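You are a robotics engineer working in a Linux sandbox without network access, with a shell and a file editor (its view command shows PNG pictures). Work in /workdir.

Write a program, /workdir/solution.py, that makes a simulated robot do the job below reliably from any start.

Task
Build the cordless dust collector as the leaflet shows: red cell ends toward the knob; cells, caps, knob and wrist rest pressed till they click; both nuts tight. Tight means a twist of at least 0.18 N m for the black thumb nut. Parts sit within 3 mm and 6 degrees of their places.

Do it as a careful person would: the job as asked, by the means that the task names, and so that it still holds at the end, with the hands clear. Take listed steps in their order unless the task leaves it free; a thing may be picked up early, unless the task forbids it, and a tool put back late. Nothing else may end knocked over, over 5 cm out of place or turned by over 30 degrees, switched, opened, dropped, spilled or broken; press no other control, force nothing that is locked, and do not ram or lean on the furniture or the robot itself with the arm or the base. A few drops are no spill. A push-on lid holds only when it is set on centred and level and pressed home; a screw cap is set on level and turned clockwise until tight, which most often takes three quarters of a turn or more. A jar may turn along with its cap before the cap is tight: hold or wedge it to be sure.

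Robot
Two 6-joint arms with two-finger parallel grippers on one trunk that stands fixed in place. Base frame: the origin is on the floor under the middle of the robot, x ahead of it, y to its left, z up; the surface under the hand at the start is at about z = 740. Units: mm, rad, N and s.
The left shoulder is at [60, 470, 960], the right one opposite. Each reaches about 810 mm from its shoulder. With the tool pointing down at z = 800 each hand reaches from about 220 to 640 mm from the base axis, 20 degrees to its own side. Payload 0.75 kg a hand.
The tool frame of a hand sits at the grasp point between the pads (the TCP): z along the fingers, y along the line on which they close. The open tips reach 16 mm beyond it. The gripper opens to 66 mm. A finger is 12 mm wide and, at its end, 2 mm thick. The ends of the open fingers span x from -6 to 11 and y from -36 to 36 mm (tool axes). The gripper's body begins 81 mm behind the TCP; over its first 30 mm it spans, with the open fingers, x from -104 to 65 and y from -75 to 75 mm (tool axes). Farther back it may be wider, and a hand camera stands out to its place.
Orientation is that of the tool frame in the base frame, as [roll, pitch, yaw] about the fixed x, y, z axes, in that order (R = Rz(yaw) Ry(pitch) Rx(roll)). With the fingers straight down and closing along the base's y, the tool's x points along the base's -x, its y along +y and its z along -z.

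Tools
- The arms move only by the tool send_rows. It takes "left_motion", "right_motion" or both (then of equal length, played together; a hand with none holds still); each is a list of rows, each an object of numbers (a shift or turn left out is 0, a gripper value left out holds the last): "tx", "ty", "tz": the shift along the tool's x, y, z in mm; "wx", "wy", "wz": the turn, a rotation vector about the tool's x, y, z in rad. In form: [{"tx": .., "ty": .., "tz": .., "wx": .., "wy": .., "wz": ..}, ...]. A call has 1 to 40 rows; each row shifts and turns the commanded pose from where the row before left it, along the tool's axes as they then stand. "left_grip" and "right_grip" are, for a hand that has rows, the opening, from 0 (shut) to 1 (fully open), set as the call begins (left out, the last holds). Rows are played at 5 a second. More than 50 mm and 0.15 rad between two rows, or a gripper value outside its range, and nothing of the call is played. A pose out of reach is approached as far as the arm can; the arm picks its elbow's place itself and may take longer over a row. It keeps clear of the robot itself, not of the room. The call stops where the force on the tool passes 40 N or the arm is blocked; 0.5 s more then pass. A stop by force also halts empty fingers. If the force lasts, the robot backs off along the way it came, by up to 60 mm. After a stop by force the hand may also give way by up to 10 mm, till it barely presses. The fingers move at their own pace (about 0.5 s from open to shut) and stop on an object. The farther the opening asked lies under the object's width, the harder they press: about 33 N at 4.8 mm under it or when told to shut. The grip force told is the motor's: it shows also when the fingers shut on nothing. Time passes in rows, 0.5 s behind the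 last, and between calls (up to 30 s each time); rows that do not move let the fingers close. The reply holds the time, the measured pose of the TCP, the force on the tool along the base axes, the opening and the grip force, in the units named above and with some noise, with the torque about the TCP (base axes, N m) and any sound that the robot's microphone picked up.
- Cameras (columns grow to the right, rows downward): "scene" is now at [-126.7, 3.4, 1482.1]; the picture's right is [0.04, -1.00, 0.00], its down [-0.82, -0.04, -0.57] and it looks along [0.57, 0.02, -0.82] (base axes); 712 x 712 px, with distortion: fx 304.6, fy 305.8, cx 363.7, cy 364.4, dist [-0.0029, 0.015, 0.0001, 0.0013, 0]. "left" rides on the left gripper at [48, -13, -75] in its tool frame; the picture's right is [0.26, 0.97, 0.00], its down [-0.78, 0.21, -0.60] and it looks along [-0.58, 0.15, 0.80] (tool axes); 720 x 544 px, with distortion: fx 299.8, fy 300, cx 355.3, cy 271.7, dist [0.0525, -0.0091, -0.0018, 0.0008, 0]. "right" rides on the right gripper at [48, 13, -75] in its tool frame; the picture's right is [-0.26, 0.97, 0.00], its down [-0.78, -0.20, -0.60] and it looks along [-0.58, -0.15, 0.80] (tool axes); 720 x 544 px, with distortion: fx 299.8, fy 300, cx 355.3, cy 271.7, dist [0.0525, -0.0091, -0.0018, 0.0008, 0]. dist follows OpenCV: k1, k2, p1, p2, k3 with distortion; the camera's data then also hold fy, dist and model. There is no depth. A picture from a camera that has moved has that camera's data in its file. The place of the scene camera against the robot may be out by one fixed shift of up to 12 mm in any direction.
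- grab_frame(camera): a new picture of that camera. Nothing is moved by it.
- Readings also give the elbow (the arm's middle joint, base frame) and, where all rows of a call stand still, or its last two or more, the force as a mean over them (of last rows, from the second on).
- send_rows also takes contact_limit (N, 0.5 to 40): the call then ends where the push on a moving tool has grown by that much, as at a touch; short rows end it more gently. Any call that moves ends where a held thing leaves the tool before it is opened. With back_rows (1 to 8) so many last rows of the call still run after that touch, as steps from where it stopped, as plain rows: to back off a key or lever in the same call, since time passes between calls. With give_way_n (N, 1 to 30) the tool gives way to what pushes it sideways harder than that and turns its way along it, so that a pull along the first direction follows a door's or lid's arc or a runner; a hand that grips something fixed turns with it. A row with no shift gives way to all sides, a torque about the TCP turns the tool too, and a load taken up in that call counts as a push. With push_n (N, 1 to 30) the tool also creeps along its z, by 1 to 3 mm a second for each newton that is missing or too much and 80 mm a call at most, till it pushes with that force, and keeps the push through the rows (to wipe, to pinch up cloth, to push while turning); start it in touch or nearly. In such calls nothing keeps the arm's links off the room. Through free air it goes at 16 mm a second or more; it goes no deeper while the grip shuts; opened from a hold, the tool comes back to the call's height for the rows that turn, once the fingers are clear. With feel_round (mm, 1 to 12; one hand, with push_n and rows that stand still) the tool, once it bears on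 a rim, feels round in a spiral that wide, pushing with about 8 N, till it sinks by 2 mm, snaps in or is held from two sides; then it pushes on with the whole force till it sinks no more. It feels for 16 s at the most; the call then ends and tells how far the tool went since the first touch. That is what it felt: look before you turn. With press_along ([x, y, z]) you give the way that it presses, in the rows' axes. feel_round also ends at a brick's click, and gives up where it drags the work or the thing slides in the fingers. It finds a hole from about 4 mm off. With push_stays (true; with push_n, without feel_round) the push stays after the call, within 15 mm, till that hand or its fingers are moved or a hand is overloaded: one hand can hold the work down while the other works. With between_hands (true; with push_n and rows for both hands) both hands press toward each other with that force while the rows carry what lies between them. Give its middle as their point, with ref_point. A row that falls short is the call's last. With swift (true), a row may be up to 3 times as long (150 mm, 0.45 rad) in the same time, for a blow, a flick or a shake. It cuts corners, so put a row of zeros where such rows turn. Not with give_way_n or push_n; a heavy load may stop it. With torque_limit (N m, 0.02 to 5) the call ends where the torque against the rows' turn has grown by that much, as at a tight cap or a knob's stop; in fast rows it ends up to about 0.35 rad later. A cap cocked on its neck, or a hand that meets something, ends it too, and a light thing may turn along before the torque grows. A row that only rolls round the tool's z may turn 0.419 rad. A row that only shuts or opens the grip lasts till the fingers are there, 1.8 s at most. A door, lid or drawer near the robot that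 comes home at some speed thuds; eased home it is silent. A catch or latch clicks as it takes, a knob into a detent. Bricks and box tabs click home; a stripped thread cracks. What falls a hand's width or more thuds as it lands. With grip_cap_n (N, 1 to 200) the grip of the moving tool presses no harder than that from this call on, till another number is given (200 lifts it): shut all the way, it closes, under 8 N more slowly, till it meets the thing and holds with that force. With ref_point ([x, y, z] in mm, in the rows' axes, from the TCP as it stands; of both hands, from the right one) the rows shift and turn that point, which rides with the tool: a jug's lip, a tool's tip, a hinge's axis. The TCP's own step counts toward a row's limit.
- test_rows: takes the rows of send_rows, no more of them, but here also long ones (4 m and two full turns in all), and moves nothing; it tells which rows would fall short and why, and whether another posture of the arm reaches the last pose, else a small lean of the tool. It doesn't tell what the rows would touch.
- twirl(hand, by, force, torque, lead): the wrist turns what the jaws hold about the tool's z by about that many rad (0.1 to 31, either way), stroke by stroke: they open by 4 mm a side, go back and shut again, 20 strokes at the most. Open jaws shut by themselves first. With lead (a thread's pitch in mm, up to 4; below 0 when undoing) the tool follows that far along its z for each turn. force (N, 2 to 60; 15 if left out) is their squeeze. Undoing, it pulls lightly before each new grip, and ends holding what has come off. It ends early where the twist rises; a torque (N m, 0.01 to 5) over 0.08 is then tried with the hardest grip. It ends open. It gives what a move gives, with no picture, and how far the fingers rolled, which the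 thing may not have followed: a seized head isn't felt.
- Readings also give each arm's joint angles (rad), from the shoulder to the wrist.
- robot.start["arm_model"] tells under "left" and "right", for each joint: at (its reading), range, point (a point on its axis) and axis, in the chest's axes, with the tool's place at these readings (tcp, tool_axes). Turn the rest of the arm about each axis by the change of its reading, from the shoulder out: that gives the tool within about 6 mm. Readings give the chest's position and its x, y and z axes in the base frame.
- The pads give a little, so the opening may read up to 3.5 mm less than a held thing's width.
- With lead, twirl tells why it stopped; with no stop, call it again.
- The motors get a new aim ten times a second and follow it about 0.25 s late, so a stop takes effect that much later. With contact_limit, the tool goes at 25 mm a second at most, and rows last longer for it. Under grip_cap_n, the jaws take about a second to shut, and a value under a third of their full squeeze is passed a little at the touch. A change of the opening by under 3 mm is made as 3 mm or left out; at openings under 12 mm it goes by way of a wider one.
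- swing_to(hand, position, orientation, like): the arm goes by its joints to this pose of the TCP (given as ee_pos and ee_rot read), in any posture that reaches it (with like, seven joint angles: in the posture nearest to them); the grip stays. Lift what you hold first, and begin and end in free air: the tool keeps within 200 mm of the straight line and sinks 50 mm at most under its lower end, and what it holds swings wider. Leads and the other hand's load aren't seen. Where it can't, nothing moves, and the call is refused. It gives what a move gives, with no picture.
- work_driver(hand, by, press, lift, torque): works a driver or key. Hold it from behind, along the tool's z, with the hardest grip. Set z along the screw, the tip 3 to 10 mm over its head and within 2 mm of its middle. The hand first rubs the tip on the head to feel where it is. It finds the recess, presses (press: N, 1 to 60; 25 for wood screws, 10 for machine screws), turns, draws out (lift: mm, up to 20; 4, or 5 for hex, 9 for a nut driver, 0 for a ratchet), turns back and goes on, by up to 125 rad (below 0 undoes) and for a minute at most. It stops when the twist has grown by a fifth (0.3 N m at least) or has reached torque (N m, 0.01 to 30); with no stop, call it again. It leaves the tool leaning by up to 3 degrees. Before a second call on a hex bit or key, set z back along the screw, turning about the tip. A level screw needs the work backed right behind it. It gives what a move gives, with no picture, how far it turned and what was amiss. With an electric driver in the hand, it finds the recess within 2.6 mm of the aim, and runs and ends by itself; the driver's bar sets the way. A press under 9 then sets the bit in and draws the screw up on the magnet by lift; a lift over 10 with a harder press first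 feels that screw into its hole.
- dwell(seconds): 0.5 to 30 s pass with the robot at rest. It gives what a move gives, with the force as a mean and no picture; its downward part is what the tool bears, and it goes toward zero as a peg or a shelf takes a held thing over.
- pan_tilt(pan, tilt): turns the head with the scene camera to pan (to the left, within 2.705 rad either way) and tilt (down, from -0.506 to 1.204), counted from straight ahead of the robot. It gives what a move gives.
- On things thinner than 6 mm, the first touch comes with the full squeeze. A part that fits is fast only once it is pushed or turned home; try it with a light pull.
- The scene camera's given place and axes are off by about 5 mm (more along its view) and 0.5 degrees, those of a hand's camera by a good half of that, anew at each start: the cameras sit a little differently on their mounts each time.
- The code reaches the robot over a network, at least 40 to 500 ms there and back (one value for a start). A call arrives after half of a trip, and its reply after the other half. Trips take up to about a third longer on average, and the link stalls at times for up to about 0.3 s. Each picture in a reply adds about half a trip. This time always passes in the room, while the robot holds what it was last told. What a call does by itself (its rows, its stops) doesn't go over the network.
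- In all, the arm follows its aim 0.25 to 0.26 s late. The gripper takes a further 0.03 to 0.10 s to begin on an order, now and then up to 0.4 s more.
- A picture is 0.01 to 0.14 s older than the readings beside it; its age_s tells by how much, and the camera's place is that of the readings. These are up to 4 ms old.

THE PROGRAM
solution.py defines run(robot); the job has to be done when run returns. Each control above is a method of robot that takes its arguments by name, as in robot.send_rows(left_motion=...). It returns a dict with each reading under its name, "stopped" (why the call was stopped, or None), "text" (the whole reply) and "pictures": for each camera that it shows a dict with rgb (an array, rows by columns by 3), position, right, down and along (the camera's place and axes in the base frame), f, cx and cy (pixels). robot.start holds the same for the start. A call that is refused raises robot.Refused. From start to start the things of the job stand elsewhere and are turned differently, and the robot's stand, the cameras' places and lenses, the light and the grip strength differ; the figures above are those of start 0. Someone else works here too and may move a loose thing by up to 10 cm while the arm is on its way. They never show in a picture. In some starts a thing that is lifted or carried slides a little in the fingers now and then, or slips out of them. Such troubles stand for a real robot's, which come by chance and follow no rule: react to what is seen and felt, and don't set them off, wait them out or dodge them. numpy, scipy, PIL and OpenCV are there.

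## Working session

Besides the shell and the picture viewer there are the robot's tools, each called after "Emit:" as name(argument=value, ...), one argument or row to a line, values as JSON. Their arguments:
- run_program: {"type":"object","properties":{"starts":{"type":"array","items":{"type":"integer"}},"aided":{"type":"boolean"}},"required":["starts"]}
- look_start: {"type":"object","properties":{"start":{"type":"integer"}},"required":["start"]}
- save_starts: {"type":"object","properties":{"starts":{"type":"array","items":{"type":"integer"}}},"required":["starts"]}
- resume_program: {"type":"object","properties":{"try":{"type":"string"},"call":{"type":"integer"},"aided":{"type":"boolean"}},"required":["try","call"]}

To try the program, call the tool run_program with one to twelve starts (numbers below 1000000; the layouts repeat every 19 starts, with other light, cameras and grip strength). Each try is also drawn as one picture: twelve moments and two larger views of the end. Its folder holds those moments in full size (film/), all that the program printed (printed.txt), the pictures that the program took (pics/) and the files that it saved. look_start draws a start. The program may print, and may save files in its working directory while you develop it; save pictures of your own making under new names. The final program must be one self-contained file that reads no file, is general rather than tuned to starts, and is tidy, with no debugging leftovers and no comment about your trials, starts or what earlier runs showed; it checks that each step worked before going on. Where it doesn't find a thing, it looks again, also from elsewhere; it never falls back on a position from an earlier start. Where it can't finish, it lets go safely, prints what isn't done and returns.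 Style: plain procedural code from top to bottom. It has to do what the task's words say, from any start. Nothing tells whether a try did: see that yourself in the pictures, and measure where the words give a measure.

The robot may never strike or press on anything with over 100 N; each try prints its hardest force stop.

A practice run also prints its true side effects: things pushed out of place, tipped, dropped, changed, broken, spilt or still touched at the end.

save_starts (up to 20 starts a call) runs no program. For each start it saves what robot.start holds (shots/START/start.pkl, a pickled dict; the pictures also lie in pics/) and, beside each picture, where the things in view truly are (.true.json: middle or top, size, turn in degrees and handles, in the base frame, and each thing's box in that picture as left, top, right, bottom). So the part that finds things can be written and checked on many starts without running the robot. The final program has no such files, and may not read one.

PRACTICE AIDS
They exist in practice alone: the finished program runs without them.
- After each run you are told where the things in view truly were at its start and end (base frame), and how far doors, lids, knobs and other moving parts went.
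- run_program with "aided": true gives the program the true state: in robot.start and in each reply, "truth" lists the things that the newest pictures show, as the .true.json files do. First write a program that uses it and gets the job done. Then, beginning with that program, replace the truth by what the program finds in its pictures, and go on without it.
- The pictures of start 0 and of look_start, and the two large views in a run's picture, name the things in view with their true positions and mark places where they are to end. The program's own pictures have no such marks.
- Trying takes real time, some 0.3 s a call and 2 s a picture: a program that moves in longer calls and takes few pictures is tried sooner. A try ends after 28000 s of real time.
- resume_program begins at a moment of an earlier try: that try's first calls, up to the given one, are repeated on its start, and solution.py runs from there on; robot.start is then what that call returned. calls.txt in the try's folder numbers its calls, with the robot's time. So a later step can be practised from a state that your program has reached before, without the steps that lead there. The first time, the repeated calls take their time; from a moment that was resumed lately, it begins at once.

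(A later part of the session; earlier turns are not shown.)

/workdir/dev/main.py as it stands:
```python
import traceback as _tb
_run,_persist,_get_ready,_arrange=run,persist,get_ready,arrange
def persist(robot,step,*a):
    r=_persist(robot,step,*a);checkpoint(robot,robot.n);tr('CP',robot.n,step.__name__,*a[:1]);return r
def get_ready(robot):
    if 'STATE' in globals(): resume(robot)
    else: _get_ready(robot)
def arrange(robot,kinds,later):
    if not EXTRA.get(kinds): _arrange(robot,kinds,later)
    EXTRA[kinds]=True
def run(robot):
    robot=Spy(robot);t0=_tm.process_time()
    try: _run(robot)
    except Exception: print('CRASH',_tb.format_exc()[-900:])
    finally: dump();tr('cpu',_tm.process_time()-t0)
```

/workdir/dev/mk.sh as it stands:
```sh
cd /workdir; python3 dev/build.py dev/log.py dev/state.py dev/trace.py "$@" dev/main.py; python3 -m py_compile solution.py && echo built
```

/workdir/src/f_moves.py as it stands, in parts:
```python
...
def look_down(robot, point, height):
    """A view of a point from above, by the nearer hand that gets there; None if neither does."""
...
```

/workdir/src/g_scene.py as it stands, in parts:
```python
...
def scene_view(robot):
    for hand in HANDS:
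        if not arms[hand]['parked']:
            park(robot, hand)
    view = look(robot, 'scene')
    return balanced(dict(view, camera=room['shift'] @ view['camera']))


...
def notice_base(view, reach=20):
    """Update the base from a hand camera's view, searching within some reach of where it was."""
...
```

```bash
cd /workdir && cat src/g_scene.py src/h_plan.py
```

```text
# ---------------------------------------------------------------- keeping track of the scene

COUNTS = {'base': 1, 'tray': 2, 'housing': 1, 'rest': 1, 'filter': 1, 'grille': 1, 'rotor': 3, 'cell': 3, 'cap': 3, 'knob': 1, 'nut': 2}
ROUND = ('rotor', 'cap', 'knob', 'nut')
SMALL = ROUND + ('cell',)
CLICKING = ('cap', 'cell', 'knob', 'rest')

# How far a thing's middle stays from whatever else has been found.
ELBOW_ROOM = {'tray': 105, 'grille': 28, 'rotor': 14}
REACHES = [np.hypot(MAP_X - x, MAP_Y - y) for x, y, _ in SHOULDER.values()]

# Height of a thing's origin when it lies on the bare table, and when it lies in a tray.
LYING = {'tray': (0, 0), 'base': (PLATE, PLATE), 'cell': (8.8, 16), 'filter': (0, 12), 'grille': (0, 12)}

# Poses of a part that look much like its true one.
LOOKALIKES = dict.fromkeys(('rest', 'housing', 'grille'), [at(SLOT_PITCH * k) for k in range(-4, 5) if k])
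LOOKALIKES['cell'] = [at(-13) @ rz(PI)]


def share_of(found):
    return found['share']


def every(kind):
    return [thing for thing in things if thing['kind'] == kind]


def free_seats(kind):
    filled = [seat for other, seat in every('base')[0].get('parts', []) if other == kind]
    return [seat for seat in SEATS[kind] if all(apart(seat, other) > 10 for other in filled)]


def forget(thing):
    things[:] = [other for other in things if other is not thing]


def build_in(thing, seat):
    """From now on a part counts as a piece of the base."""
    forget(thing)
    every('base')[0].setdefault('parts', []).append((thing['kind'], seat))
    SHAPES['base'] = SHAPES['base'] + [solid(apply(seat, piece['points']), piece['colour'], piece['traced'] and piece['colour'] != 'dark')
                                       for piece in SHAPES[thing['kind']]]


def within(kind, point, half_x, half_y):
    return any(np.all(abs(apply(inv(thing['pose']), point)[:2]) < [half_x, half_y]) for thing in every(kind))


def aboard(thing):
    return thing['kind'] != 'base' and within('base', thing['pose'][:3, 3], 145, 90)


def move_base(pose):
    """The base is found at a new pose, and what lies on it has gone along."""
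    base = every('base')[0]
    for thing in [thing for thing in things if aboard(thing)]:
        thing['pose'] = pose @ inv(base['pose']) @ thing['pose']
    base['pose'] = pose


def lying(kind, x, y, yaw):
    floor = TABLE + PLATE * within('base', [x, y, TABLE], 145, 90)
    return at(x, y, floor + LYING.get(kind, (0, 4))[within('tray', [x, y, TABLE], 165, 132)]) @ rz(yaw)


def scene_view(robot):
    for hand in HANDS:
        if not arms[hand]['parked']:
            park(robot, hand)
    view = look(robot, 'scene')
    return balanced(dict(view, camera=room['shift'] @ view['camera']))


def off_limits(kind, taken, margin):
    """Where a thing's middle is not looked for: near what is taken, out of reach, and on strange things that could pass for it."""
    taken = taken | room['strange'] & (kind in SMALL + ('grille',))
    return (distance_from(taken) <= margin) | (np.minimum(*REACHES) > 770 - 1.2 * ELBOW_ROOM.get(kind, 0))


def find_missing(view, kinds):
    """Look for those things of some kinds whose place is not known."""
    for kind in kinds:
        missing = (len(free_seats(kind)) if kind in SEATS else COUNTS[kind]) - len(every(kind))
        if missing:
            taken = covered([corners_of(thing) for thing in things if thing['kind'] != 'tray'], 3, view['camera'][:3, 3])
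            places = spot(view, kind, off_limits(kind, taken, ELBOW_ROOM.get(kind, 5)), missing)
            things.extend([dict(kind=kind, pose=lying(kind, *place)) for place in places])


def chart_table(view):
    """Note where the table is bare, and where something else than the job's things stands or the table ends."""
    wood = cv2.medianBlur(laid_flat(view, 'wood', 0), 5) > 0.5
    ours = covered(map(corners_of, things), 10, view['camera'][:3, 3])
    room['strange'] = distance_from(distance_from(wood | ours) > 45) <= 45
    room['edge'] = MAP_X[(wood.mean(1) > 0.5).argmax(), 0]
    room['strange'] |= MAP_X < room['edge']
    room['bare'] = wood & ~ours


def relief(skip=()):
    """The height of what stands on each cell of the map; strange things are taken to rise steeply from their foot."""
    behind = room['strange'] & (MAP_X > room['edge'] + 200)
    heights = (TABLE + np.minimum(2.5 * distance_from(~behind), 220)).astype(np.float32)
    pieces = [apply(thing['pose'], piece['points']) for thing in things if not any(thing is t for t in skip)
              for piece in SHAPES[thing['kind']]]
    drawn = np.zeros_like(heights)
    for corners in sorted(pieces, key=lambda corners: corners[:, 2].max()):
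        paint(drawn, corners, corners[:, 2].max())
    return np.maximum(heights, drawn)


def upright(pose, z):
    return at(*pose[:2, 3], z) @ rz(yaw_of(pose))


def restings(thing):
    """Ways in which a part may have come to lie at its place: on a seat, or level or aslant on what is there."""
    kind, flat = thing['kind'], upright(thing['pose'], 0)
    poses = [every('base')[0]['pose'] @ seat for seat in free_seats(kind)]
    poses = [pose for pose in poses if apart(pose, flat) < 30]
    floors = cv2.morphologyEx(relief([thing]), cv2.MORPH_OPEN, disc(10))[covered([corners_of(thing)], 4)]
    for floor in np.unique(np.percentile(floors, [5, 50, 95], method='nearest').round()):
        for tilt in [np.eye(4)] + [rx(angle) for angle in (-0.4, -0.2, 0.2, 0.4)] + [ry(angle) for angle in (-0.3, -0.12, 0.12, 0.3)]:
            poses.append(at(z=floor - corners_of(dict(kind=kind, pose=flat @ tilt))[:, 2].min()) @ flat @ tilt)
    return poses


def match(view, thing, prior, reach, doubt):
    """The best fit of a part within some reach of a pose."""
    kind, steps = thing['kind'], np.linspace(-reach, reach, 2 * int(reach / 1.5) + 1)
    turns = {'rotor': np.arange(-3, 4) * 0.128, 'cell': np.arange(-3, 4) * reach / 200}.get(
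        kind, [0] if kind in ROUND else np.arange(-2, 3) * reach / 600)
    rough = scan(view, thing, [at(x, y) @ turned for turned in [prior @ rz(turn) for turn in turns] for x in steps for y in steps], 1.5)
    return fit(view, thing, rough, doubt, (8, 5, 3, 2) if kind in ROUND else (12, 8, 5, 3, 2))


def unconfused(view, thing, found, doubt):
    """A fit, or one of a pose that looks much the same, if that agrees clearly better."""
    twins = [fit(view, thing, found['pose'] @ twin, doubt) for twin in LOOKALIKES.get(thing['kind'], ())]
    return max([found] + [twin for twin in twins if twin['share'] > max(0.68, found['share'] + 0.03)], key=share_of)


def notice(view, thing, reach, fallen=False):
    """Update a loose part from a hand camera's view, if it shows within some reach of where it was thought."""
    kind = thing['kind']
    doubt = [4, 4, 3, 0.001, 0.12, 0.1] if kind == 'cell' else [4, 4, 1.5, 0.005, 0.005, 0.1]
    found = unconfused(view, thing, match(view, thing, thing['pose'], reach, doubt), doubt)
    if found['share'] < 0.75:
        doubt = [6, 6, 6, 0.001 if kind == 'cell' else 0.12, 0.12, 0.1]
        others = [match(view, thing, pose, reach, doubt) for pose in [thing['pose']] + (restings(thing) if fallen else [])]
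        other = unconfused(view, thing, max(others, key=lambda other: other['share'] * (other['count'] >= 12)), doubt)
        found = other if other['share'] > max(0.8 if kind in ROUND else 0.7, found['share'] + 0.15) else found
    seen = found['share'] > 0.6 and found['count'] >= 12
    if seen:
        thing.update(pose=found['pose'], seen=True)
    return seen


def notice_base(view, reach=20):
    """Update the base from a hand camera's view, searching within some reach of where it was."""
    base = every('base')[0]
    prior, steps = upright(base['pose'], TABLE + PLATE), np.linspace(-reach, reach, 15)
    doubt, widths = [3, 3, 1, 0.003, 0.003, 0.02], (8, 5, 3, 2)
    if len(outline(view, base, prior)['points']) < 70:
        move_base(fit(view, base, prior, np.divide(doubt, 4), (3, 2))['pose'])
        return
    found = fit(view, base, prior, doubt, widths)
    if found['share'] < 0.7:
        rough = scan(view, base, [at(x, y) @ prior @ rz(turn) for turn in steps / 120 for x in steps for y in steps], 2)
        other = fit(view, base, rough, doubt, widths)
        found = other if other['share'] > max(0.6, found['share']) else found
    if found['share'] < 0.45:
        raise Trouble('the base is not where it was')
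    move_base(found['pose'])


def trace_base(view):
    """Find the base again in the scene camera's view, with whatever has been built onto it."""
    base = every('base')[0]
    prior, steps = upright(base['pose'], TABLE + PLATE), np.arange(-125, 126, 5)
    roughs = [scan(view, base, [at(x, y) @ turned for x in steps for y in steps], 1.5)
              for turned in [prior @ rz(turn) for turn in np.arange(-9, 10) * 0.07]]
    found = max([fit(view, base, rough, [5, 5, 0.1, 0.001, 0.001, 0.05], (4, 3, 2)) for rough in roughs], key=lambda result: result['count'])
    move_base(found['pose'])


def survey_base(robot):
    """Look at the whole base with a free hand; if it has gone far, with the scene camera first."""
    base = every('base')[0]
    try:
        notice_base(look_down(robot, base['pose'][:3, 3], 190), 25)
    except Trouble:
        trace_base(scene_view(robot))
        notice_base(look_down(robot, base['pose'][:3, 3], 170), 25)


def confirm(robot, thing):
    """Have a good look at the place where a part may lie, and count on it if it is there."""
    view = look_down(robot, thing['pose'][:3, 3], 150 if thing['kind'] in SMALL else 190)
    seen = view is not None and notice(view, thing, 20, fallen=True)
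    (things if seen else room['misses']).append(thing)
    return seen


def search(robot, kind):
    """Find a part of some kind: where it was lost, with the scene camera, and with the hands' cameras all over the table."""
    lost = [miss for miss in room['misses'] if miss['kind'] == kind][-1:]
    if lost and confirm(robot, dict(lost[0])):
        return
    colours = {piece['colour'] for piece in SHAPES[kind]} - {'face', 'hole'}
    alike = [apply(thing['pose'], piece['points']) for thing in things for piece in SHAPES[thing['kind']] if piece['colour'] in colours]
    sweep = [(room['edge'] + x, y * side) for side in (-1, 1) for x, y in ((110, 400), (330, 400), (330, 130), (110, 130))]
    for place in [miss['pose'][:2, 3] for miss in lost] + [None] + sweep:
        view = scene_view(robot) if place is None else look_down(robot, np.r_[place, TABLE], 230)
        if view is not None:
            for found in spot(balanced(view), kind, off_limits(kind, covered(alike, 3, view['camera'][:3, 3]), 2), 2):
                if confirm(robot, dict(kind=kind, pose=lying(kind, *found))):
                    return
    room['misses'] = []
    things[:] = [thing for thing in things if thing['kind'] not in SEATS or aboard(thing)]
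    find_missing(scene_view(robot), [other for other in COUNTS if other in SEATS])
    raise Trouble(f'no {kind} was found')


def lose(thing):
    """Note that a part is not where it was thought to be."""
    forget(thing)
    room['misses'].append(thing)
    return Trouble(f'the {thing["kind"]} is not where it was')


def get_ready(robot):
    """Find the base, calibrate on it, and then find everything else."""
    room.update(shift=np.eye(4), bare=MAP_X > 0, strange=MAP_X < 0, misses=[])
    wake(robot)
    view = scene_view(robot)
    find_missing(view, ['base'])
    if not every('base'):
        raise Trouble('the base was not found')
    base = every('base')[0]
    rough = base['pose']
    learn_arms(robot, base)
    room['shift'] = at(*(base['pose'] - rough)[:2, 3])
    view = scene_view(robot)
    find_missing(view, ['tray', 'housing', 'rest', 'filter'])
    chart_table(view)
    find_missing(view, COUNTS)
# ---------------------------------------------------------------- choosing grips, stopping places and the base's place

# Per kind: the width between the pads, the fingertips' height over the part's origin and how far they reach down
# beside it, the grip's sideways place, and the height over its seat at which the part first meets what takes it.
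GRIPS = {'base': (26, 0, 23, 0, 0), 'rotor': (26, 9.5, 8.5, 0, 25), 'cap': (17.6, 2.5, 11.5, 0, 6.3), 'cell': (17.7, -6, 15, 0, 8),
         'knob': (23.8, 3, 17, 0, 11), 'rest': (56, 22, 24, 0, 16), 'housing': (3.8, 49, 23, 40.4, 87),
         'filter': (5.7, 12.5, 11.5, 0, 27), 'grille': (8, 5, 12.5, 0, 15), 'nut': (25.8, 3.5, 10.5, 0, 12.5)}
ALONG = {'rest': (0, -35, 35), 'cell': (0, -15, 15)}
LEANS = np.radians([0, 8, -8, 15, -15, 21, -21, 27, -27, 32, 37, 42])
PAD = at(3.3, 0, 13.3)
BODY_CORNERS = [(x, y * side, z) for x, y, z in ((65, 36, -70), (35, 75, -78), (-30, 75, -78), (-104, 36, -81)) for side in (-1, 1)]
TRUNK_X, TRUNK_Z = 190, 885
TRAIL = 120.0
STEP = 0.07

SEATS = {'rotor': [at(*spot, 12) for spot in SHAFTS], 'cap': [at(*spot, 31) for spot in SHAFTS],
         'cell': [at(*spot, 12.5) for spot in BAYS], 'knob': [at(*SPINDLE, 1)], 'rest': [at(MIDDLE, CELL_ROW, 0)],
         'housing': [at(MIDDLE, MOTOR_ROW, 0)], 'filter': [at(MIDDLE, MOTOR_ROW, 45.5)],
         'grille': [at(MIDDLE, MOTOR_ROW, 72)], 'nut': [at(*spot, 74.3) for spot in STUDS]}
STOPS = dict.fromkeys(('rotor', 'cap', 'knob'), [at(x, y) for x, y in ((100, -5), (16, -8), (-52, -8), (-112, -2))])
STOPS.update(cell=[at(x, y, 8.8) for x, y in ((118, -8), (16, -14), (-52, -14))],
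             nut=[at(126, 5), at(MIDDLE - 60, MOTOR_ROW, 74.4), at(MIDDLE + 60, MOTOR_ROW, 74.4)])


def span(kind):
    """How wide the fingers open for a part."""
    return min(FULL_OPENING, max(20, GRIPS[kind][0] + (8 if kind == 'cell' else 11)))


def underside(opening):
    """Points all over what faces down on the gripper."""
    tip, root = np.array(FINGER_TIP), np.array([(-26, 6, -50), (20, 5, -32), (20, 24, -32), (-24, 24, -40)])
    steps = np.linspace(0, 1, 6)
    finger = [(1 - t) * (tip[i - 1] * s + tip[i] * (1 - s)) + t * (root[i - 1] * s + root[i] * (1 - s))
              for i in range(4) for s in steps[1:] for t in np.linspace(0, 1, 12)]
    finger += [(x, y, np.interp(x, (-28, 21, 32), (-48, -31, -48))) for x in range(-28, 33, 3) for y in range(6, 28, 3)]
    body = [(x, y, z) for low, high, half, z in ((-30, 35, 75, -78), (35, 65, 36, -70), (-104, -30, 36, -81))
            for x in np.linspace(low, high, (high - low) // 5 + 1) for y in np.linspace(-half, half, half * 2 // 5 + 1)]
    return np.vstack([finger_points(finger, opening, side) for side in (-1, 1)] + [body])


def grips_on(kind):
    """The ways to hold a part: a cost and the tool's pose in the part's axes each."""
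    _, height, _, aside, _ = GRIPS[kind]
    for lean in LEANS:
        for along in ALONG.get(kind, [0]):
            for across in {aside, -aside}:
                for heading in (0, PI) if kind == 'cell' else [0]:
                    tip = height + 4 * np.cos(lean) + 4.85 * abs(np.sin(lean))
                    yield (lean / 0.35) ** 2 + abs(along) / 35, stance(along, across, tip, heading, lean) @ inv(PAD)


def turns_of(kind):
    """The turns about the upright that make no difference to a part."""
    return np.arange(24) * PI / 12 if kind in ROUND + ('base',) else [0] if kind == 'cell' else [0, PI]


def obstacles(thing):
    heights = relief([thing])
    return dict(points=underside(span(thing['kind'])), near=cv2.dilate(heights, disc(2)), wide=cv2.dilate(heights, disc(8)))


def strain(hand, pose, lift):
    """How awkward it is for an arm to come down on a pose from above, and to press there without meeting the trunk."""
    cost = 0.0
    for height in (0, lift):
        q = readings_for(hand, at(z=height) @ pose)
        if q is None or q[2] < 0.45 or abs(q[5]) > 2.85:
            return np.inf
        cost = max(cost, (max(0, 0.85 - q[2]) / 0.25) ** 2 + (q[5] / 4) ** 2)
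    corners = apply(pose, BODY_CORNERS)
    return cost + (np.minimum(TRUNK_X - corners[:, 0], TRUNK_Z - corners[:, 2]).max().clip(0, 20) / 5) ** 2


def best_pose(hand, kind, place, grip, lift, around, shun=()):
    """The cheapest pose of the tool that has this grip on a part at some place, and its cost. Some holds are shunned."""
    best = (np.inf, None)
    for turn in turns_of(kind):
        hold = rz(turn) @ grip
        pose = place @ hold
        cost = strain(hand, pose, lift) + 5 * sum(abs(hold[:3, 1] @ other[:3, 1]) > 0.85 and apart(hold @ PAD, other @ PAD) < 8 for other in shun)
        if cost < best[0]:
            points = apply(pose, around['points'])
            cells = cells_of(points)
            cost += 20 * np.any(around['near'][cells] > points[:, 2]) + min(4, np.sqrt(np.sum(around['wide'][cells] > points[:, 2])) / 2)
        best = (cost, pose) if cost < best[0] else best
    return best


def way_to_move(thing, start, end, around, lift):
    """The cheapest way to take a part from one place to another in one grip."""
    kind, best = thing['kind'], dict(cost=np.inf)
    for hand in HANDS:
        if max(apart(place, at(*SHOULDER[hand])) for place in (start, end)) < 790:
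            for cost, grip in grips_on(kind):
                if cost < best['cost']:
                    put, down = best_pose(hand, kind, end, grip, lift + 10, around)
                    if cost + put < best['cost']:
                        take, up = best_pose(hand, kind, start, grip, 40, around, thing.get('shun', ()))
                        if cost + put + take < best['cost']:
                            best = dict(cost=cost + put + take, taking=take, thing=thing, hand=hand, grip=grip, up=up, down=down)
    return best


def stops_for(thing):
    """Free places on the base where a small part can be set down to be gripped anew."""
    base = every('base')[0]['pose']
    return [stop for stop in STOPS.get(thing['kind'], ()) if all(apart(base @ stop, other['pose']) > 62 for other in every(thing['kind']))]


def next_move(kind):
    """The move toward the hardest free seat of a kind: straight there, or to a stop. A part on its way goes first."""
    base, mouth, options = every('base')[0]['pose'], GRIPS[kind][4], []
    started = [thing for thing in every(kind) if 'seat' in thing and aboard(thing)][:1]
    parts = [(thing, obstacles(thing)) for thing in started or every(kind)]
    for seat in [thing['seat'] for thing in started] or free_seats(kind):
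        ways = [dict(way_to_move(thing, thing['pose'], base @ seat, around, mouth), seat=seat, stop=None) for thing, around in parts]
        for thing, around in parts:
            extra = 2.5 + 3 * thing.get('stops', 0)
            for stop in stops_for(thing):
                least = min(way['cost'] for way in ways)
                first = way_to_move(thing, thing['pose'], base @ stop, around, 10) if least > extra else dict(cost=np.inf)
                if first['cost'] + extra < least:
                    second = way_to_move(thing, base @ stop, base @ seat, around, mouth)
                    ways.append(dict(first, seat=seat, stop=stop, cost=first['cost'] + second['cost'] + extra))
        options.append(min(ways, key=lambda way: way['cost']))
    return max(options, key=lambda way: way['cost'])


def longest_stroke(place):
    """The hand, and its poses in the nut's axes, that turn a nut farthest clockwise in one grip."""
    best = (-np.inf, None, [])
    for hand in HANDS:
        for cost, grip in grips_on('nut'):
            stroke, before = [], None
            for turn in np.arange(0, 4 * PI, STEP):
                hold = at(z=1.5) @ rz(-turn) @ grip @ at(x=PAD[0, 3])
                q = readings_for(hand, place @ hold) if strain(hand, place @ hold, 30) < 2.5 else None
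                stroke = [] if q is None else [hold] if before is None or np.max(abs(q - before)) > 0.5 else stroke + [hold]
                best = max(best, (len(stroke) / (1 + cost), hand, stroke), key=lambda option: option[0])
                before = q
    if len(best[2]) < 10:
        raise Trouble('the nut is out of reach')
    return best[1:]


def level(pose):
    """A pose's place and direction on the table, as complex numbers."""
    return complex(*pose[:2, 3]), np.exp(1j * yaw_of(pose))


def reach_cost(hand, kind, spots, directions):
    """A quick guess at how hard it is to hold a part at these places and directions."""
    leans = np.radians(np.arange(-26, 43, 4))[:, None]
    way = (spots - complex(*SHOULDER[hand][:2])) / directions
    way = abs(way) if kind in ROUND + ('base',) else abs(way.real) + 1j * (abs(way.imag) - GRIPS[kind][3])
    stretch = np.maximum(0, abs(way - 200 * np.sin(leans)) - (545 if kind == 'housing' else 562))
    return ((leans / 0.35) ** 2 + (stretch / 14) ** 2).min(0)


def seats_cost(kinds, middles, directions):
    """How hard the free seats of some kinds are to serve, straight or by a stop, with the base at each of these places."""
    def reaching(kind, place):
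        return np.array([reach_cost(hand, kind, middles + directions * level(place)[0], directions) for hand in HANDS])

    cost = np.zeros(len(middles))
    for kind in kinds:
        takes = np.array([[np.median([reach_cost(hand, kind, *level(thing['pose'])) for thing in every(kind)] or 0)] for hand in HANDS])
        stops = [reaching(kind, stop) for stop in STOPS.get(kind, ())]
        for seat in free_seats(kind):
            puts = reaching(kind, seat)
            ways = [(takes + stop).min(0) + (stop + puts).min(0) + 2 for stop in stops]
            cost += np.min([(takes + puts).min(0)] + ways, 0) ** 1.5 / 2
            cost += 4 * np.sqrt(puts.min(0)) if kind == 'nut' else 0
            cost += (np.maximum(0, TRUNK_X + 80 - (middles + directions * level(seat)[0]).real) / 15) ** 2 if kind in CLICKING else 0
    return cost


def best_drag(kinds, later):
    """How to drag the base over free table to bring seats into reach: the gain, the motor to hold, its shift, the turn.

    The base trails and turns behind the point that is pulled.
    """
    base = every('base')[0]
    taken = covered([corners_of(thing) for thing in things if thing is not base], 0) | room['strange'] & (MAP_X > room['edge'] + 200)
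    space = distance_from(taken) - distance_from(~taken)
    rim = np.r_[np.add.outer(np.linspace(-145, 145, 20), [-90j, 90j]).ravel(), np.add.outer(np.linspace(-90j, 90j, 13), [-145, 145]).ravel()]
    middle, direction = level(base['pose'])
    motor, x, y = np.mgrid[0:3, -150:61:10, -150:151:10].reshape(3, -1)
    shift, lever = x + 1j * y, np.array([complex(*spot) for spot in SHAFTS])[motor]
    held, turn, free = middle + direction * lever, np.zeros(len(motor)), np.ones(len(motor), bool)
    for share in np.linspace(0, 1, 7):
        if share:
            turn += (np.conj(directions * lever) * shift).imag / 6 / (TRAIL ** 2 + abs(lever) ** 2)
        directions = direction * np.exp(1j * turn)
        middles = held + share * shift - directions * lever
        outline_then = middles[:, None] + directions[:, None] * rim
        gap, brink = space[cells_of(np.dstack([outline_then.real, outline_then.imag]))].min(1), outline_then.real.min(1)
        if not share:
            least_gap, least_brink = min(12, gap[0] - 2), min(room['edge'] + 8, brink[0] - 2)
        free &= (gap >= least_gap) & (brink >= least_brink)
    effort = np.min([np.maximum(*[reach_cost(hand, 'base', spots, 1) for spots in (held, held + shift)]) for hand in HANDS], 0)
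    afterwards = seats_cost(later, middles, directions)
    cost = seats_cost(kinds, middles, directions) + np.minimum(afterwards, afterwards[free].min() + 4)
    total = np.where(free, cost + abs(shift) / 100 + effort / 2, np.inf)
    i = total.argmin()
    return cost[abs(shift).argmin()] - total[i], motor[i], shift[i], turn[i]
```

```bash
cd /workdir && cat src/i_hands.py src/j_job.py
```

```text
# ---------------------------------------------------------------- taking, carrying and seating parts

HOVER = 45.0

# At this height over its seat a part is in what guides it.
FAR_ENOUGH = {'cap': 3.8, 'cell': 5.5, 'housing': 16, 'filter': 8, 'nut': 10}

# The growth in twist that tells that a nut has come down, and the reading at which it is tight; the joints' own friction
# makes up some 0.15 N m of a reading.
MEETING_TWIST, FULL_TWIST = 0.22, 0.48


def grasp(robot, hand, kind, pose):
    """From above, go down beside a part and shut the fingers on it."""
    arm = arms[hand]
    width, _, depth = GRIPS[kind][:3]
    above = at(z=depth + 4) @ pose
    glide(robot, hand, above, 15, opening=span(kind))
    settle(robot, hand, above, 1.5, 3)
    trim = arm['trim']
    for _ in range(4):
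        before = height_over(hand, pose)
        glide(robot, hand, pose, 6)
        if not 1.8 < height_over(hand, pose) < max(5, before - 1.5):
            break
    if height_over(hand, pose) > 3:
        arm['trim'] = trim
        raise Trouble(f'the fingers did not get down beside the {kind}')
    fingers(robot, hand, 0)
    if not max(width - 4, width / 3) < arm['opening'] < width + 2:
        raise Trouble(f'the fingers did not shut on the {kind}')


def let_go(robot, hand, kind):
    fingers(robot, hand)
    fingers(robot, hand, span(kind))
    arms[hand]['holding'] = None
    rise(robot, hand, tool(hand)[2, 3] + HOVER)


def holds(hand):
    arm = arms[hand]
    return arm['holding'] is not None and arm['opening'] > GRIPS[arm['holding']['kind']][0] / 3


def see_held(view, hand):
    """Update how a part sits in the fingers, where it may have slid or pivoted."""
    arm = arms[hand]
    thing, pad = arm['holding'], tool(hand) @ PAD
    axes = inv(arm['hold']) @ PAD
    doubt = [0.7, 0.7, 0.7, 0.004, 0.025, 0.008]
    found = fit(view, thing, tool(hand) @ arm['hold'], doubt, axes=axes)
    steps, turns = np.arange(-12, 12.1, 1.5), np.arange(-5, 6) * 0.04
    for shifts, least in (([0], 0), (steps[2:-2], 0.7)):
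        if found['share'] < 0.65:
            poses = [at(z=z) @ pad @ at(x) @ ry(turn) @ inv(axes) for x in shifts for z in steps for turn in turns]
            slid = fit(view, thing, scan(view, thing, poses, 1.5), np.multiply(doubt, 2), axes=axes)
            found = slid if slid['share'] > max(least, found['share'] + 0.12) else found
    if found['share'] < 0.35 or not holds(hand):
        raise Trouble(f'the {thing["kind"]} is not in the fingers as it should be')
    thing['pose'] = found['pose']
    arm['hold'] = inv(tool(hand)) @ found['pose']


def cramped(view, cell):
    """The holds on a cell for which the picture shows something standing in the fingers' way."""
    grey = cv2.GaussianBlur(view['smooth'].mean(2), (0, 0), 1)
    sharp = np.hypot(*np.gradient(grey)) / (grey + 30) * (view['mask'] == 0)
    beside, place = np.mgrid[-7:8, 12:19, -5:2:3].reshape(3, -1).T, upright(cell['pose'], cell['pose'][2, 3])
    clutter = np.array([max(np.percentile(sample(sharp, pixels(view, apply(place @ at(along), beside * [1, side, 1]))[None]), 85)
                            for side in (-1, 1)) for along in ALONG['cell']])
    return [at(along) @ inv(PAD) for along, much in zip(ALONG['cell'], clutter) if much > max(0.04, clutter.min() + 0.018)]


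def hover(robot, hand, thing, pose):
    """Go with open fingers over the pose in which a part is to be taken, and see where it is."""
    points = apply(pose, underside(FULL_OPENING))
    clear = np.max(cv2.dilate(relief([thing]), disc(6))[cells_of(points)] - points[:, 2]) + 8
    travel(robot, hand, at(z=np.clip(clear, HOVER, 110)) @ pose, opening=FULL_OPENING)
    view = look(robot, hand)
    if not notice(view, thing, 18):
        thing['shun'].append(inv(thing['pose']) @ pose)
        raise lose(thing)
    for other in things:
        if other['kind'] in SMALL and not other.get('seen') and apart(other['pose'], thing['pose']) < 100:
            notice(view, other, 12)
    if thing['kind'] == 'cell' and not thing['shun'] and not aboard(thing):
        thing['shun'] += cramped(view, thing)


def take(robot, way, insist):
    """Go to a loose part, look at it, and lift it; or tell that what is seen calls for another plan."""
    hand, thing, pose = way['hand'], way['thing'], way['up']
    arm, kind, shun = arms[hand], thing['kind'], thing.setdefault('shun', [])
    for _ in range(2):
        hover(robot, hand, thing, pose)
        cost, pose = best_pose(hand, kind, thing['pose'], way['grip'], 40, obstacles(thing), shun)
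        if pose is None or cost > way['taking'] + 3 and not insist:
            return False
        if norm(vector_of(inv(tool(hand)) @ pose)[3:]) < 0.6:
            break
    shun.append(inv(thing['pose']) @ pose)
    grasp(robot, hand, kind, pose)
    aside = (inv(tool(hand)) @ pose)[1, 3]
    arm.update(holding=thing, origin=thing['pose'], gripped=tool(hand), hold=at(y=-aside) @ inv(tool(hand)) @ thing['pose'])
    glide(robot, hand, at(z=25) @ tool(hand), 8)
    see_held(look(robot, hand), hand)
    shun.clear()
    return True


def aim_at(robot, hand, seat, loaded=False):
    """Look at the base and, unless it is under load, at the held part; gives the tool's pose that puts the part on a seat."""
    arm, view = arms[hand], look(robot, hand)
    kind = arm['holding']['kind']
    if not loaded:
        see_held(view, hand)
    notice_base(view)
    place = every('base')[0]['pose'] @ seat
    turn = yaw_of(inv(place) @ tool(hand) @ arm['hold'])
    return place @ rz(turn if kind in ROUND else PI * np.round(turn / PI)) @ inv(arm['hold'])


def lower(robot, hand, goal):
    """Go down in stages, so as not to press hard where the part sticks."""
    before = np.inf
    while 1 < height_over(hand, goal) < before - 2:
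        before = height_over(hand, goal)
        glide(robot, hand, at(z=max(before - 12, 0)) @ goal, 4, free=False)


def enter(robot, hand, seat):
    """Work the held part into what takes it; gives the tool's pose with the part seated."""
    kind = arms[hand]['holding']['kind']
    mouth = GRIPS[kind][4]
    home = FAR_ENOUGH.get(kind, 3)
    for attempt in range(5):
        goal = aim_at(robot, hand, seat)
        glide(robot, hand, at(z=mouth + 4) @ goal, 5)
        if attempt == 0:
            goal = aim_at(robot, hand, seat)
        settle(robot, hand, at(z=mouth + 3) @ goal, 0.6, 3)
        glide(robot, hand, at(z=mouth - 2) @ goal, 2.5, free=False)
        push(robot, hand, at(z=mouth - 2) @ goal, 5)
        if height_over(hand, goal) > mouth - 2.5:
            down = tool(hand)[2, :3] * -1
            play(robot, hand, [arms[hand]['aim']] * 3, push_n=8, feel_round=3 + attempt % 3, press_along=down.tolist())
            goal = aim_at(robot, hand, seat, loaded=True)
        for turn in (0, 0.04, 0.06) if height_over(hand, goal) < mouth - 2.5 else ():
            if turn:
                sway(robot, hand, at(z=height_over(hand, goal) - 2) @ goal, turn)
            lower(robot, hand, goal)
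            if height_over(hand, goal) < home:
                return goal
        glide(robot, hand, at(z=mouth + 10) @ goal, 5, free=False)
        rise(robot, hand, 0)
    raise Trouble(f'the {kind} does not go in')


def press(robot, hand, goal):
    """Push harder and harder until there is a click."""
    for force in (10, 18, 26, 32):
        if not arms[hand]['clicked']:
            push(robot, hand, goal, force)


def poke(robot, hand, thing):
    """Press on the middle of a part's top with the shut fingertips."""
    tips = apply(tool(hand), np.multiply(FINGER_TIP, [1, 0, 1]))
    tip = np.average(tips, 0, np.exp(tips[:, 2].min() - tips[:, 2]))
    goal = at(*(np.r_[thing['pose'][:2, 3], corners_of(thing)[:, 2].max()] - tip)) @ tool(hand)
    glide(robot, hand, at(z=10) @ goal, 8, opening=0)
    settle(robot, hand, at(z=7) @ goal, 1, 3)
    glide(robot, hand, at(z=-1) @ goal, 3, free=False)
    press(robot, hand, goal)
    rise(robot, hand, goal[2, 3] + 30)
    fingers(robot, hand, FULL_OPENING)


def set_down(robot, hand, goal):
    """Leave the held part on a flat place."""
    arm = arms[hand]
    thing = arm['holding']
    glide(robot, hand, at(z=6) @ goal, 8)
    settle(robot, hand, at(z=5) @ goal, 1.5, 2)
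    glide(robot, hand, at(z=-1.5) @ goal, 2.5, free=False)
    thing['pose'] = at(z=-height_over(hand, goal)) @ tool(hand) @ arm['hold']
    let_go(robot, hand, thing['kind'])


def off_seat(robot, hand, thing, seat):
    """Look how far a part that stands free is from its seat; infinite if it does not show there."""
    view = look(robot, hand)
    notice_base(view)
    place = every('base')[0]['pose'] @ seat
    found = fit(view, thing, place, [2, 2, 3, 0.03, 0.03, 0.05])
    if found['share'] < 0.55:
        return np.inf
    thing['pose'] = found['pose']
    return max(apart(place, found['pose']), np.max(abs(corners_of(thing) - corners_of(dict(thing, pose=place)))[:, 2]))


def put(robot, way):
    """Carry the held part to its stop or its seat, and leave it there."""
    hand, thing, seat = way['hand'], way['thing'], way['seat']
    arm, kind, base = arms[hand], thing['kind'], every('base')[0]
    thing['seat'] = seat
    if way['stop'] is not None:
        travel(robot, hand, at(z=25) @ way['down'])
        set_down(robot, hand, aim_at(robot, hand, way['stop']))
        thing['stops'] = thing.get('stops', 0) + 1
        return
    travel(robot, hand, at(z=GRIPS[kind][4] + 14) @ way['down'])
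    arm['clicked'] = False
    goal = enter(robot, hand, seat)
    thing['pose'] = tool(hand) @ arm['hold']
    seat = seat @ rz(yaw_of(inv(base['pose'] @ seat) @ thing['pose']) if kind in ROUND else 0)
    if kind in CLICKING:
        press(robot, hand, goal)
    else:
        push(robot, hand, goal, 4)
    let_go(robot, hand, kind)
    if kind == 'nut':
        thing['threaded'] = True
        return
    off = off_seat(robot, hand, thing, seat)
    for _ in range(2):
        if kind in CLICKING and not arm['clicked'] and off < 8:
            poke(robot, hand, thing)
            off = off_seat(robot, hand, thing, seat)
    for roll in (0.8, -0.8):
        pose = gaze(hand, (base['pose'] @ seat)[:3, 3], 130, roll)
        if off > 2.6 and pose is not None:
            travel(robot, hand, pose, opening=FULL_OPENING)
            off = off_seat(robot, hand, thing, seat)
    if not (arm['clicked'] if kind in CLICKING else off < 2.6):
        raise Trouble(f'the {kind} is not home')
    build_in(thing, seat)


def turn_nut(robot, hand, poses, gently):
    """Turn the held nut through some poses of the tool; tells whether the twist ended that.

    Gently, it goes a little at a time until the wrist reads the full twist, and so is not turned back by a stop.
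    """
    path = [pressing(hand, pose, [0, 0, -6]) for pose in poses]
    if not gently:
        return bool(follow(robot, hand, path, free=False, torque_limit=MEETING_TWIST)['stopped'])
    twists = []
    for q in path[:22]:
        twists.append(follow(robot, hand, [q], free=False)[hand + '_ft_torque'][2])
        if len(twists) > 1 and np.mean(twists[-2:]) > FULL_TWIST or norm((tool(hand) - poses[len(twists) - 1])[:2, 3]) > 8:
            break
    return len(twists) > 1 and np.mean(sorted(twists)[-2:]) > FULL_TWIST - 0.06


def tighten(robot, nut):
    """Run a nut down its stud stroke by stroke, looking how far it has come, and tighten it."""
    base, seat = every('base')[0], nut['seat']
    hand, stroke = longest_stroke(upright(base['pose'], TABLE + PLATE) @ seat)
    height = np.clip((inv(base['pose'] @ seat) @ nut['pose'])[2, 3], 0, 8)
    travel(robot, hand, at(z=height + 22) @ base['pose'] @ seat @ stroke[0], opening=44)
    total, met = 0.0, False
    while total < 70:
        view = look(robot, hand)
        notice_base(view)
        found = fit(view, nut, base['pose'] @ seat @ at(z=height), [0.5, 0.5, 3, 0.01, 0.01, 0.01])
        if found['share'] < 0.4:
            nut['threaded'] = total > 0
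            raise Trouble('the nut does not show on its stud')
        nut['pose'], height = found['pose'], (inv(base['pose'] @ seat) @ found['pose'])[2, 3]
        place, gently = upright(base['pose'] @ seat, found['pose'][2, 3]), met and height < 2.5
        grasp(robot, hand, 'nut', place @ stroke[0])
        first = tool(hand)
        poses = [at(z=-i * STEP / (2 * PI)) @ place @ hold for i, hold in enumerate(stroke)]
        met = turn_nut(robot, hand, poses[1:] if height < 2.5 else poses[2::2], gently)
        turned = (0.3 - yaw_of(tool(hand) @ inv(first))) % (2 * PI) - 0.3
        total, height = total + max(turned, 1), height - turned / (2 * PI)
        fingers(robot, hand, 44)
        rise(robot, hand, tool(hand)[2, 3] + 20)
        if gently and met:
            build_in(nut, seat)
            return
        back = [at(z=22) @ place @ hold for hold in stroke[:int(max(turned, 0) / STEP) + 1][::-2] + stroke[:1]]
        follow(robot, hand, [raised(hand, pose, 0) for pose in back], free=False)
        swing(robot, hand, arms[hand]['q'])
    raise Trouble('the nut does not get tight')


def drag_base(robot, motor, shift, turn):
    """Hold a motor, or the hub of the rotor on it, and draw the base over the table."""
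    base = every('base')[0]
    hub = at(*SHAFTS[motor], 2 if any(apart(seat, at(*SHAFTS[motor])) < 10 for seat in free_seats('rotor')) else 21.5)
    start, around = base['pose'] @ hub, obstacles(dict(kind='base'))
    move = at(shift.real, shift.imag) @ start @ rz(turn) @ inv(start)
    ways = []
    for hand in HANDS:
        for cost, grip in grips_on('base'):
            take, pose = best_pose(hand, 'base', start, grip, 40, around, base.setdefault('shun', []))
            if pose is not None:
                ways.append((cost + take + strain(hand, move @ pose, 30), hand, pose))
    if not ways:
        raise Trouble('the base is out of reach')
    _, hand, pose = min(ways, key=lambda way: way[0])
    travel(robot, hand, at(z=HOVER) @ pose, opening=FULL_OPENING)
    notice_base(look(robot, hand))
    pose = base['pose'] @ hub @ inv(start) @ pose
    base['shun'].append(inv(base['pose'] @ hub) @ pose)
    grasp(robot, hand, 'base', pose)
    base['shun'].clear()
    first, goal = tool(hand), at(z=0.5) @ move @ pose
    glide(robot, hand, goal, 10, free=False)
    lag = (goal - tool(hand))[:2, 3].clip(-25, 25)
    glide(robot, hand, at(*lag) @ goal, 10, free=False)
    move_base(at(*(tool(hand) - first)[:2, 3]) @ base['pose'] @ hub @ rz(turn) @ inv(hub))
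    let_go(robot, hand, 'base')
    notice_base(look(robot, hand), 25)
# ---------------------------------------------------------------- the job

BELOW = ('rotor', 'cap', 'cell', 'knob', 'rest')
ABOVE = ('housing', 'filter', 'grille', 'nut')


def arrange(robot, kinds, later):
    """Drag the base to where the hands reach its seats well."""
    for _ in range(3):
        gain, motor, shift, turn = best_drag(kinds, later)
        if gain < (2 if abs(shift) > 20 else 8):
            break
        drag_base(robot, motor, shift, turn)


def install(robot, kind):
    """Fill one seat with a part of some kind."""
    free = len(free_seats(kind))
    for turn in range(10):
        threaded = [thing for thing in every(kind) if thing.get('threaded')]
        if threaded:
            tighten(robot, threaded[0])
        else:
            if not every(kind):
                search(robot, kind)
            way = next_move(kind)
            if way['cost'] == np.inf and free_seats('housing'):
                arrange(robot, [kind], ())
                way = next_move(kind)
            if way['cost'] == np.inf:
                break
            if take(robot, way, insist=turn % 3 == 2):
                put(robot, way)
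        if len(free_seats(kind)) < free:
            return
    raise Trouble(f'the {kind} cannot be brought to its place')


def free_hands(robot):
    """Put back what is still held, note where what slipped out may have fallen, and take the open hands away."""
    for hand, arm in arms.items():
        thing = arm['holding']
        if thing is not None:
            fingers(robot, hand)
        if holds(hand):
            goal = arm['origin'] @ inv(arm['hold'])
            goal = arm['gripped'] if readings_for(hand, goal) is None else goal
            travel(robot, hand, at(z=25) @ goal)
            set_down(robot, hand, goal)
        elif thing is not None:
            last = tool(hand) @ arm['hold']
            thing['pose'] = arm['origin'] if apart(last, arm['origin']) < 15 else lying(thing['kind'], *last[:2, 3], yaw_of(last))
            arm['holding'] = None
            lose(thing)
        if not arm['parked']:
            fingers(robot, hand, max(arm['opening'] + 8, 20))
            park(robot, hand)


def persist(robot, step, *arguments):
    """Do a step; after each trouble clear up, look where the base is, and begin the step again."""
    for attempt in range(12):
        try:
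            if attempt:
                free_hands(robot)
                if step in (arrange, install):
                    survey_base(robot)
            return step(robot, *arguments)
        except (Trouble, robot.Refused) as trouble:
            reason = str(trouble)
            print(f'Trying again: {reason}.')
    raise Trouble(reason)


def build(robot):
    persist(robot, get_ready)
    for kinds, later in ((BELOW, ABOVE), (ABOVE, ())):
        persist(robot, arrange, kinds, later)
        for kind in kinds:
            while free_seats(kind):
                persist(robot, install, kind)


def run(robot):
    try:
        build(robot)
        print('The dust collector is built.')
    except Trouble as trouble:
        undone = [kind for kind in SEATS if not every('base') or free_seats(kind)]
        print(f'Gave up: {trouble}. Not fitted: {", ".join(undone)}.')
    try:
        persist(robot, free_hands)
    except Trouble as trouble:
        print(f'The hands are not clear: {trouble}.')
```

```bash
cd /workdir && python3 - <<'E'
p='src/g_scene.py';t=open(p).read()
t=t.replace("notice_base(look_down(robot, base['pose'][:3, 3], 190), 25)","notice_base(look_down(robot, base['pose'][:3, 3], 190) or scene_view(robot), 25)")
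t=t.replace("notice_base(look_down(robot, base['pose'][:3, 3], 170), 25)","notice_base(look_down(robot, base['pose'][:3, 3], 170) or scene_view(robot), 25)")
open(p,'w').write(t)
E
bash dev/mk.sh dev/drop.py
```

```text
built
```

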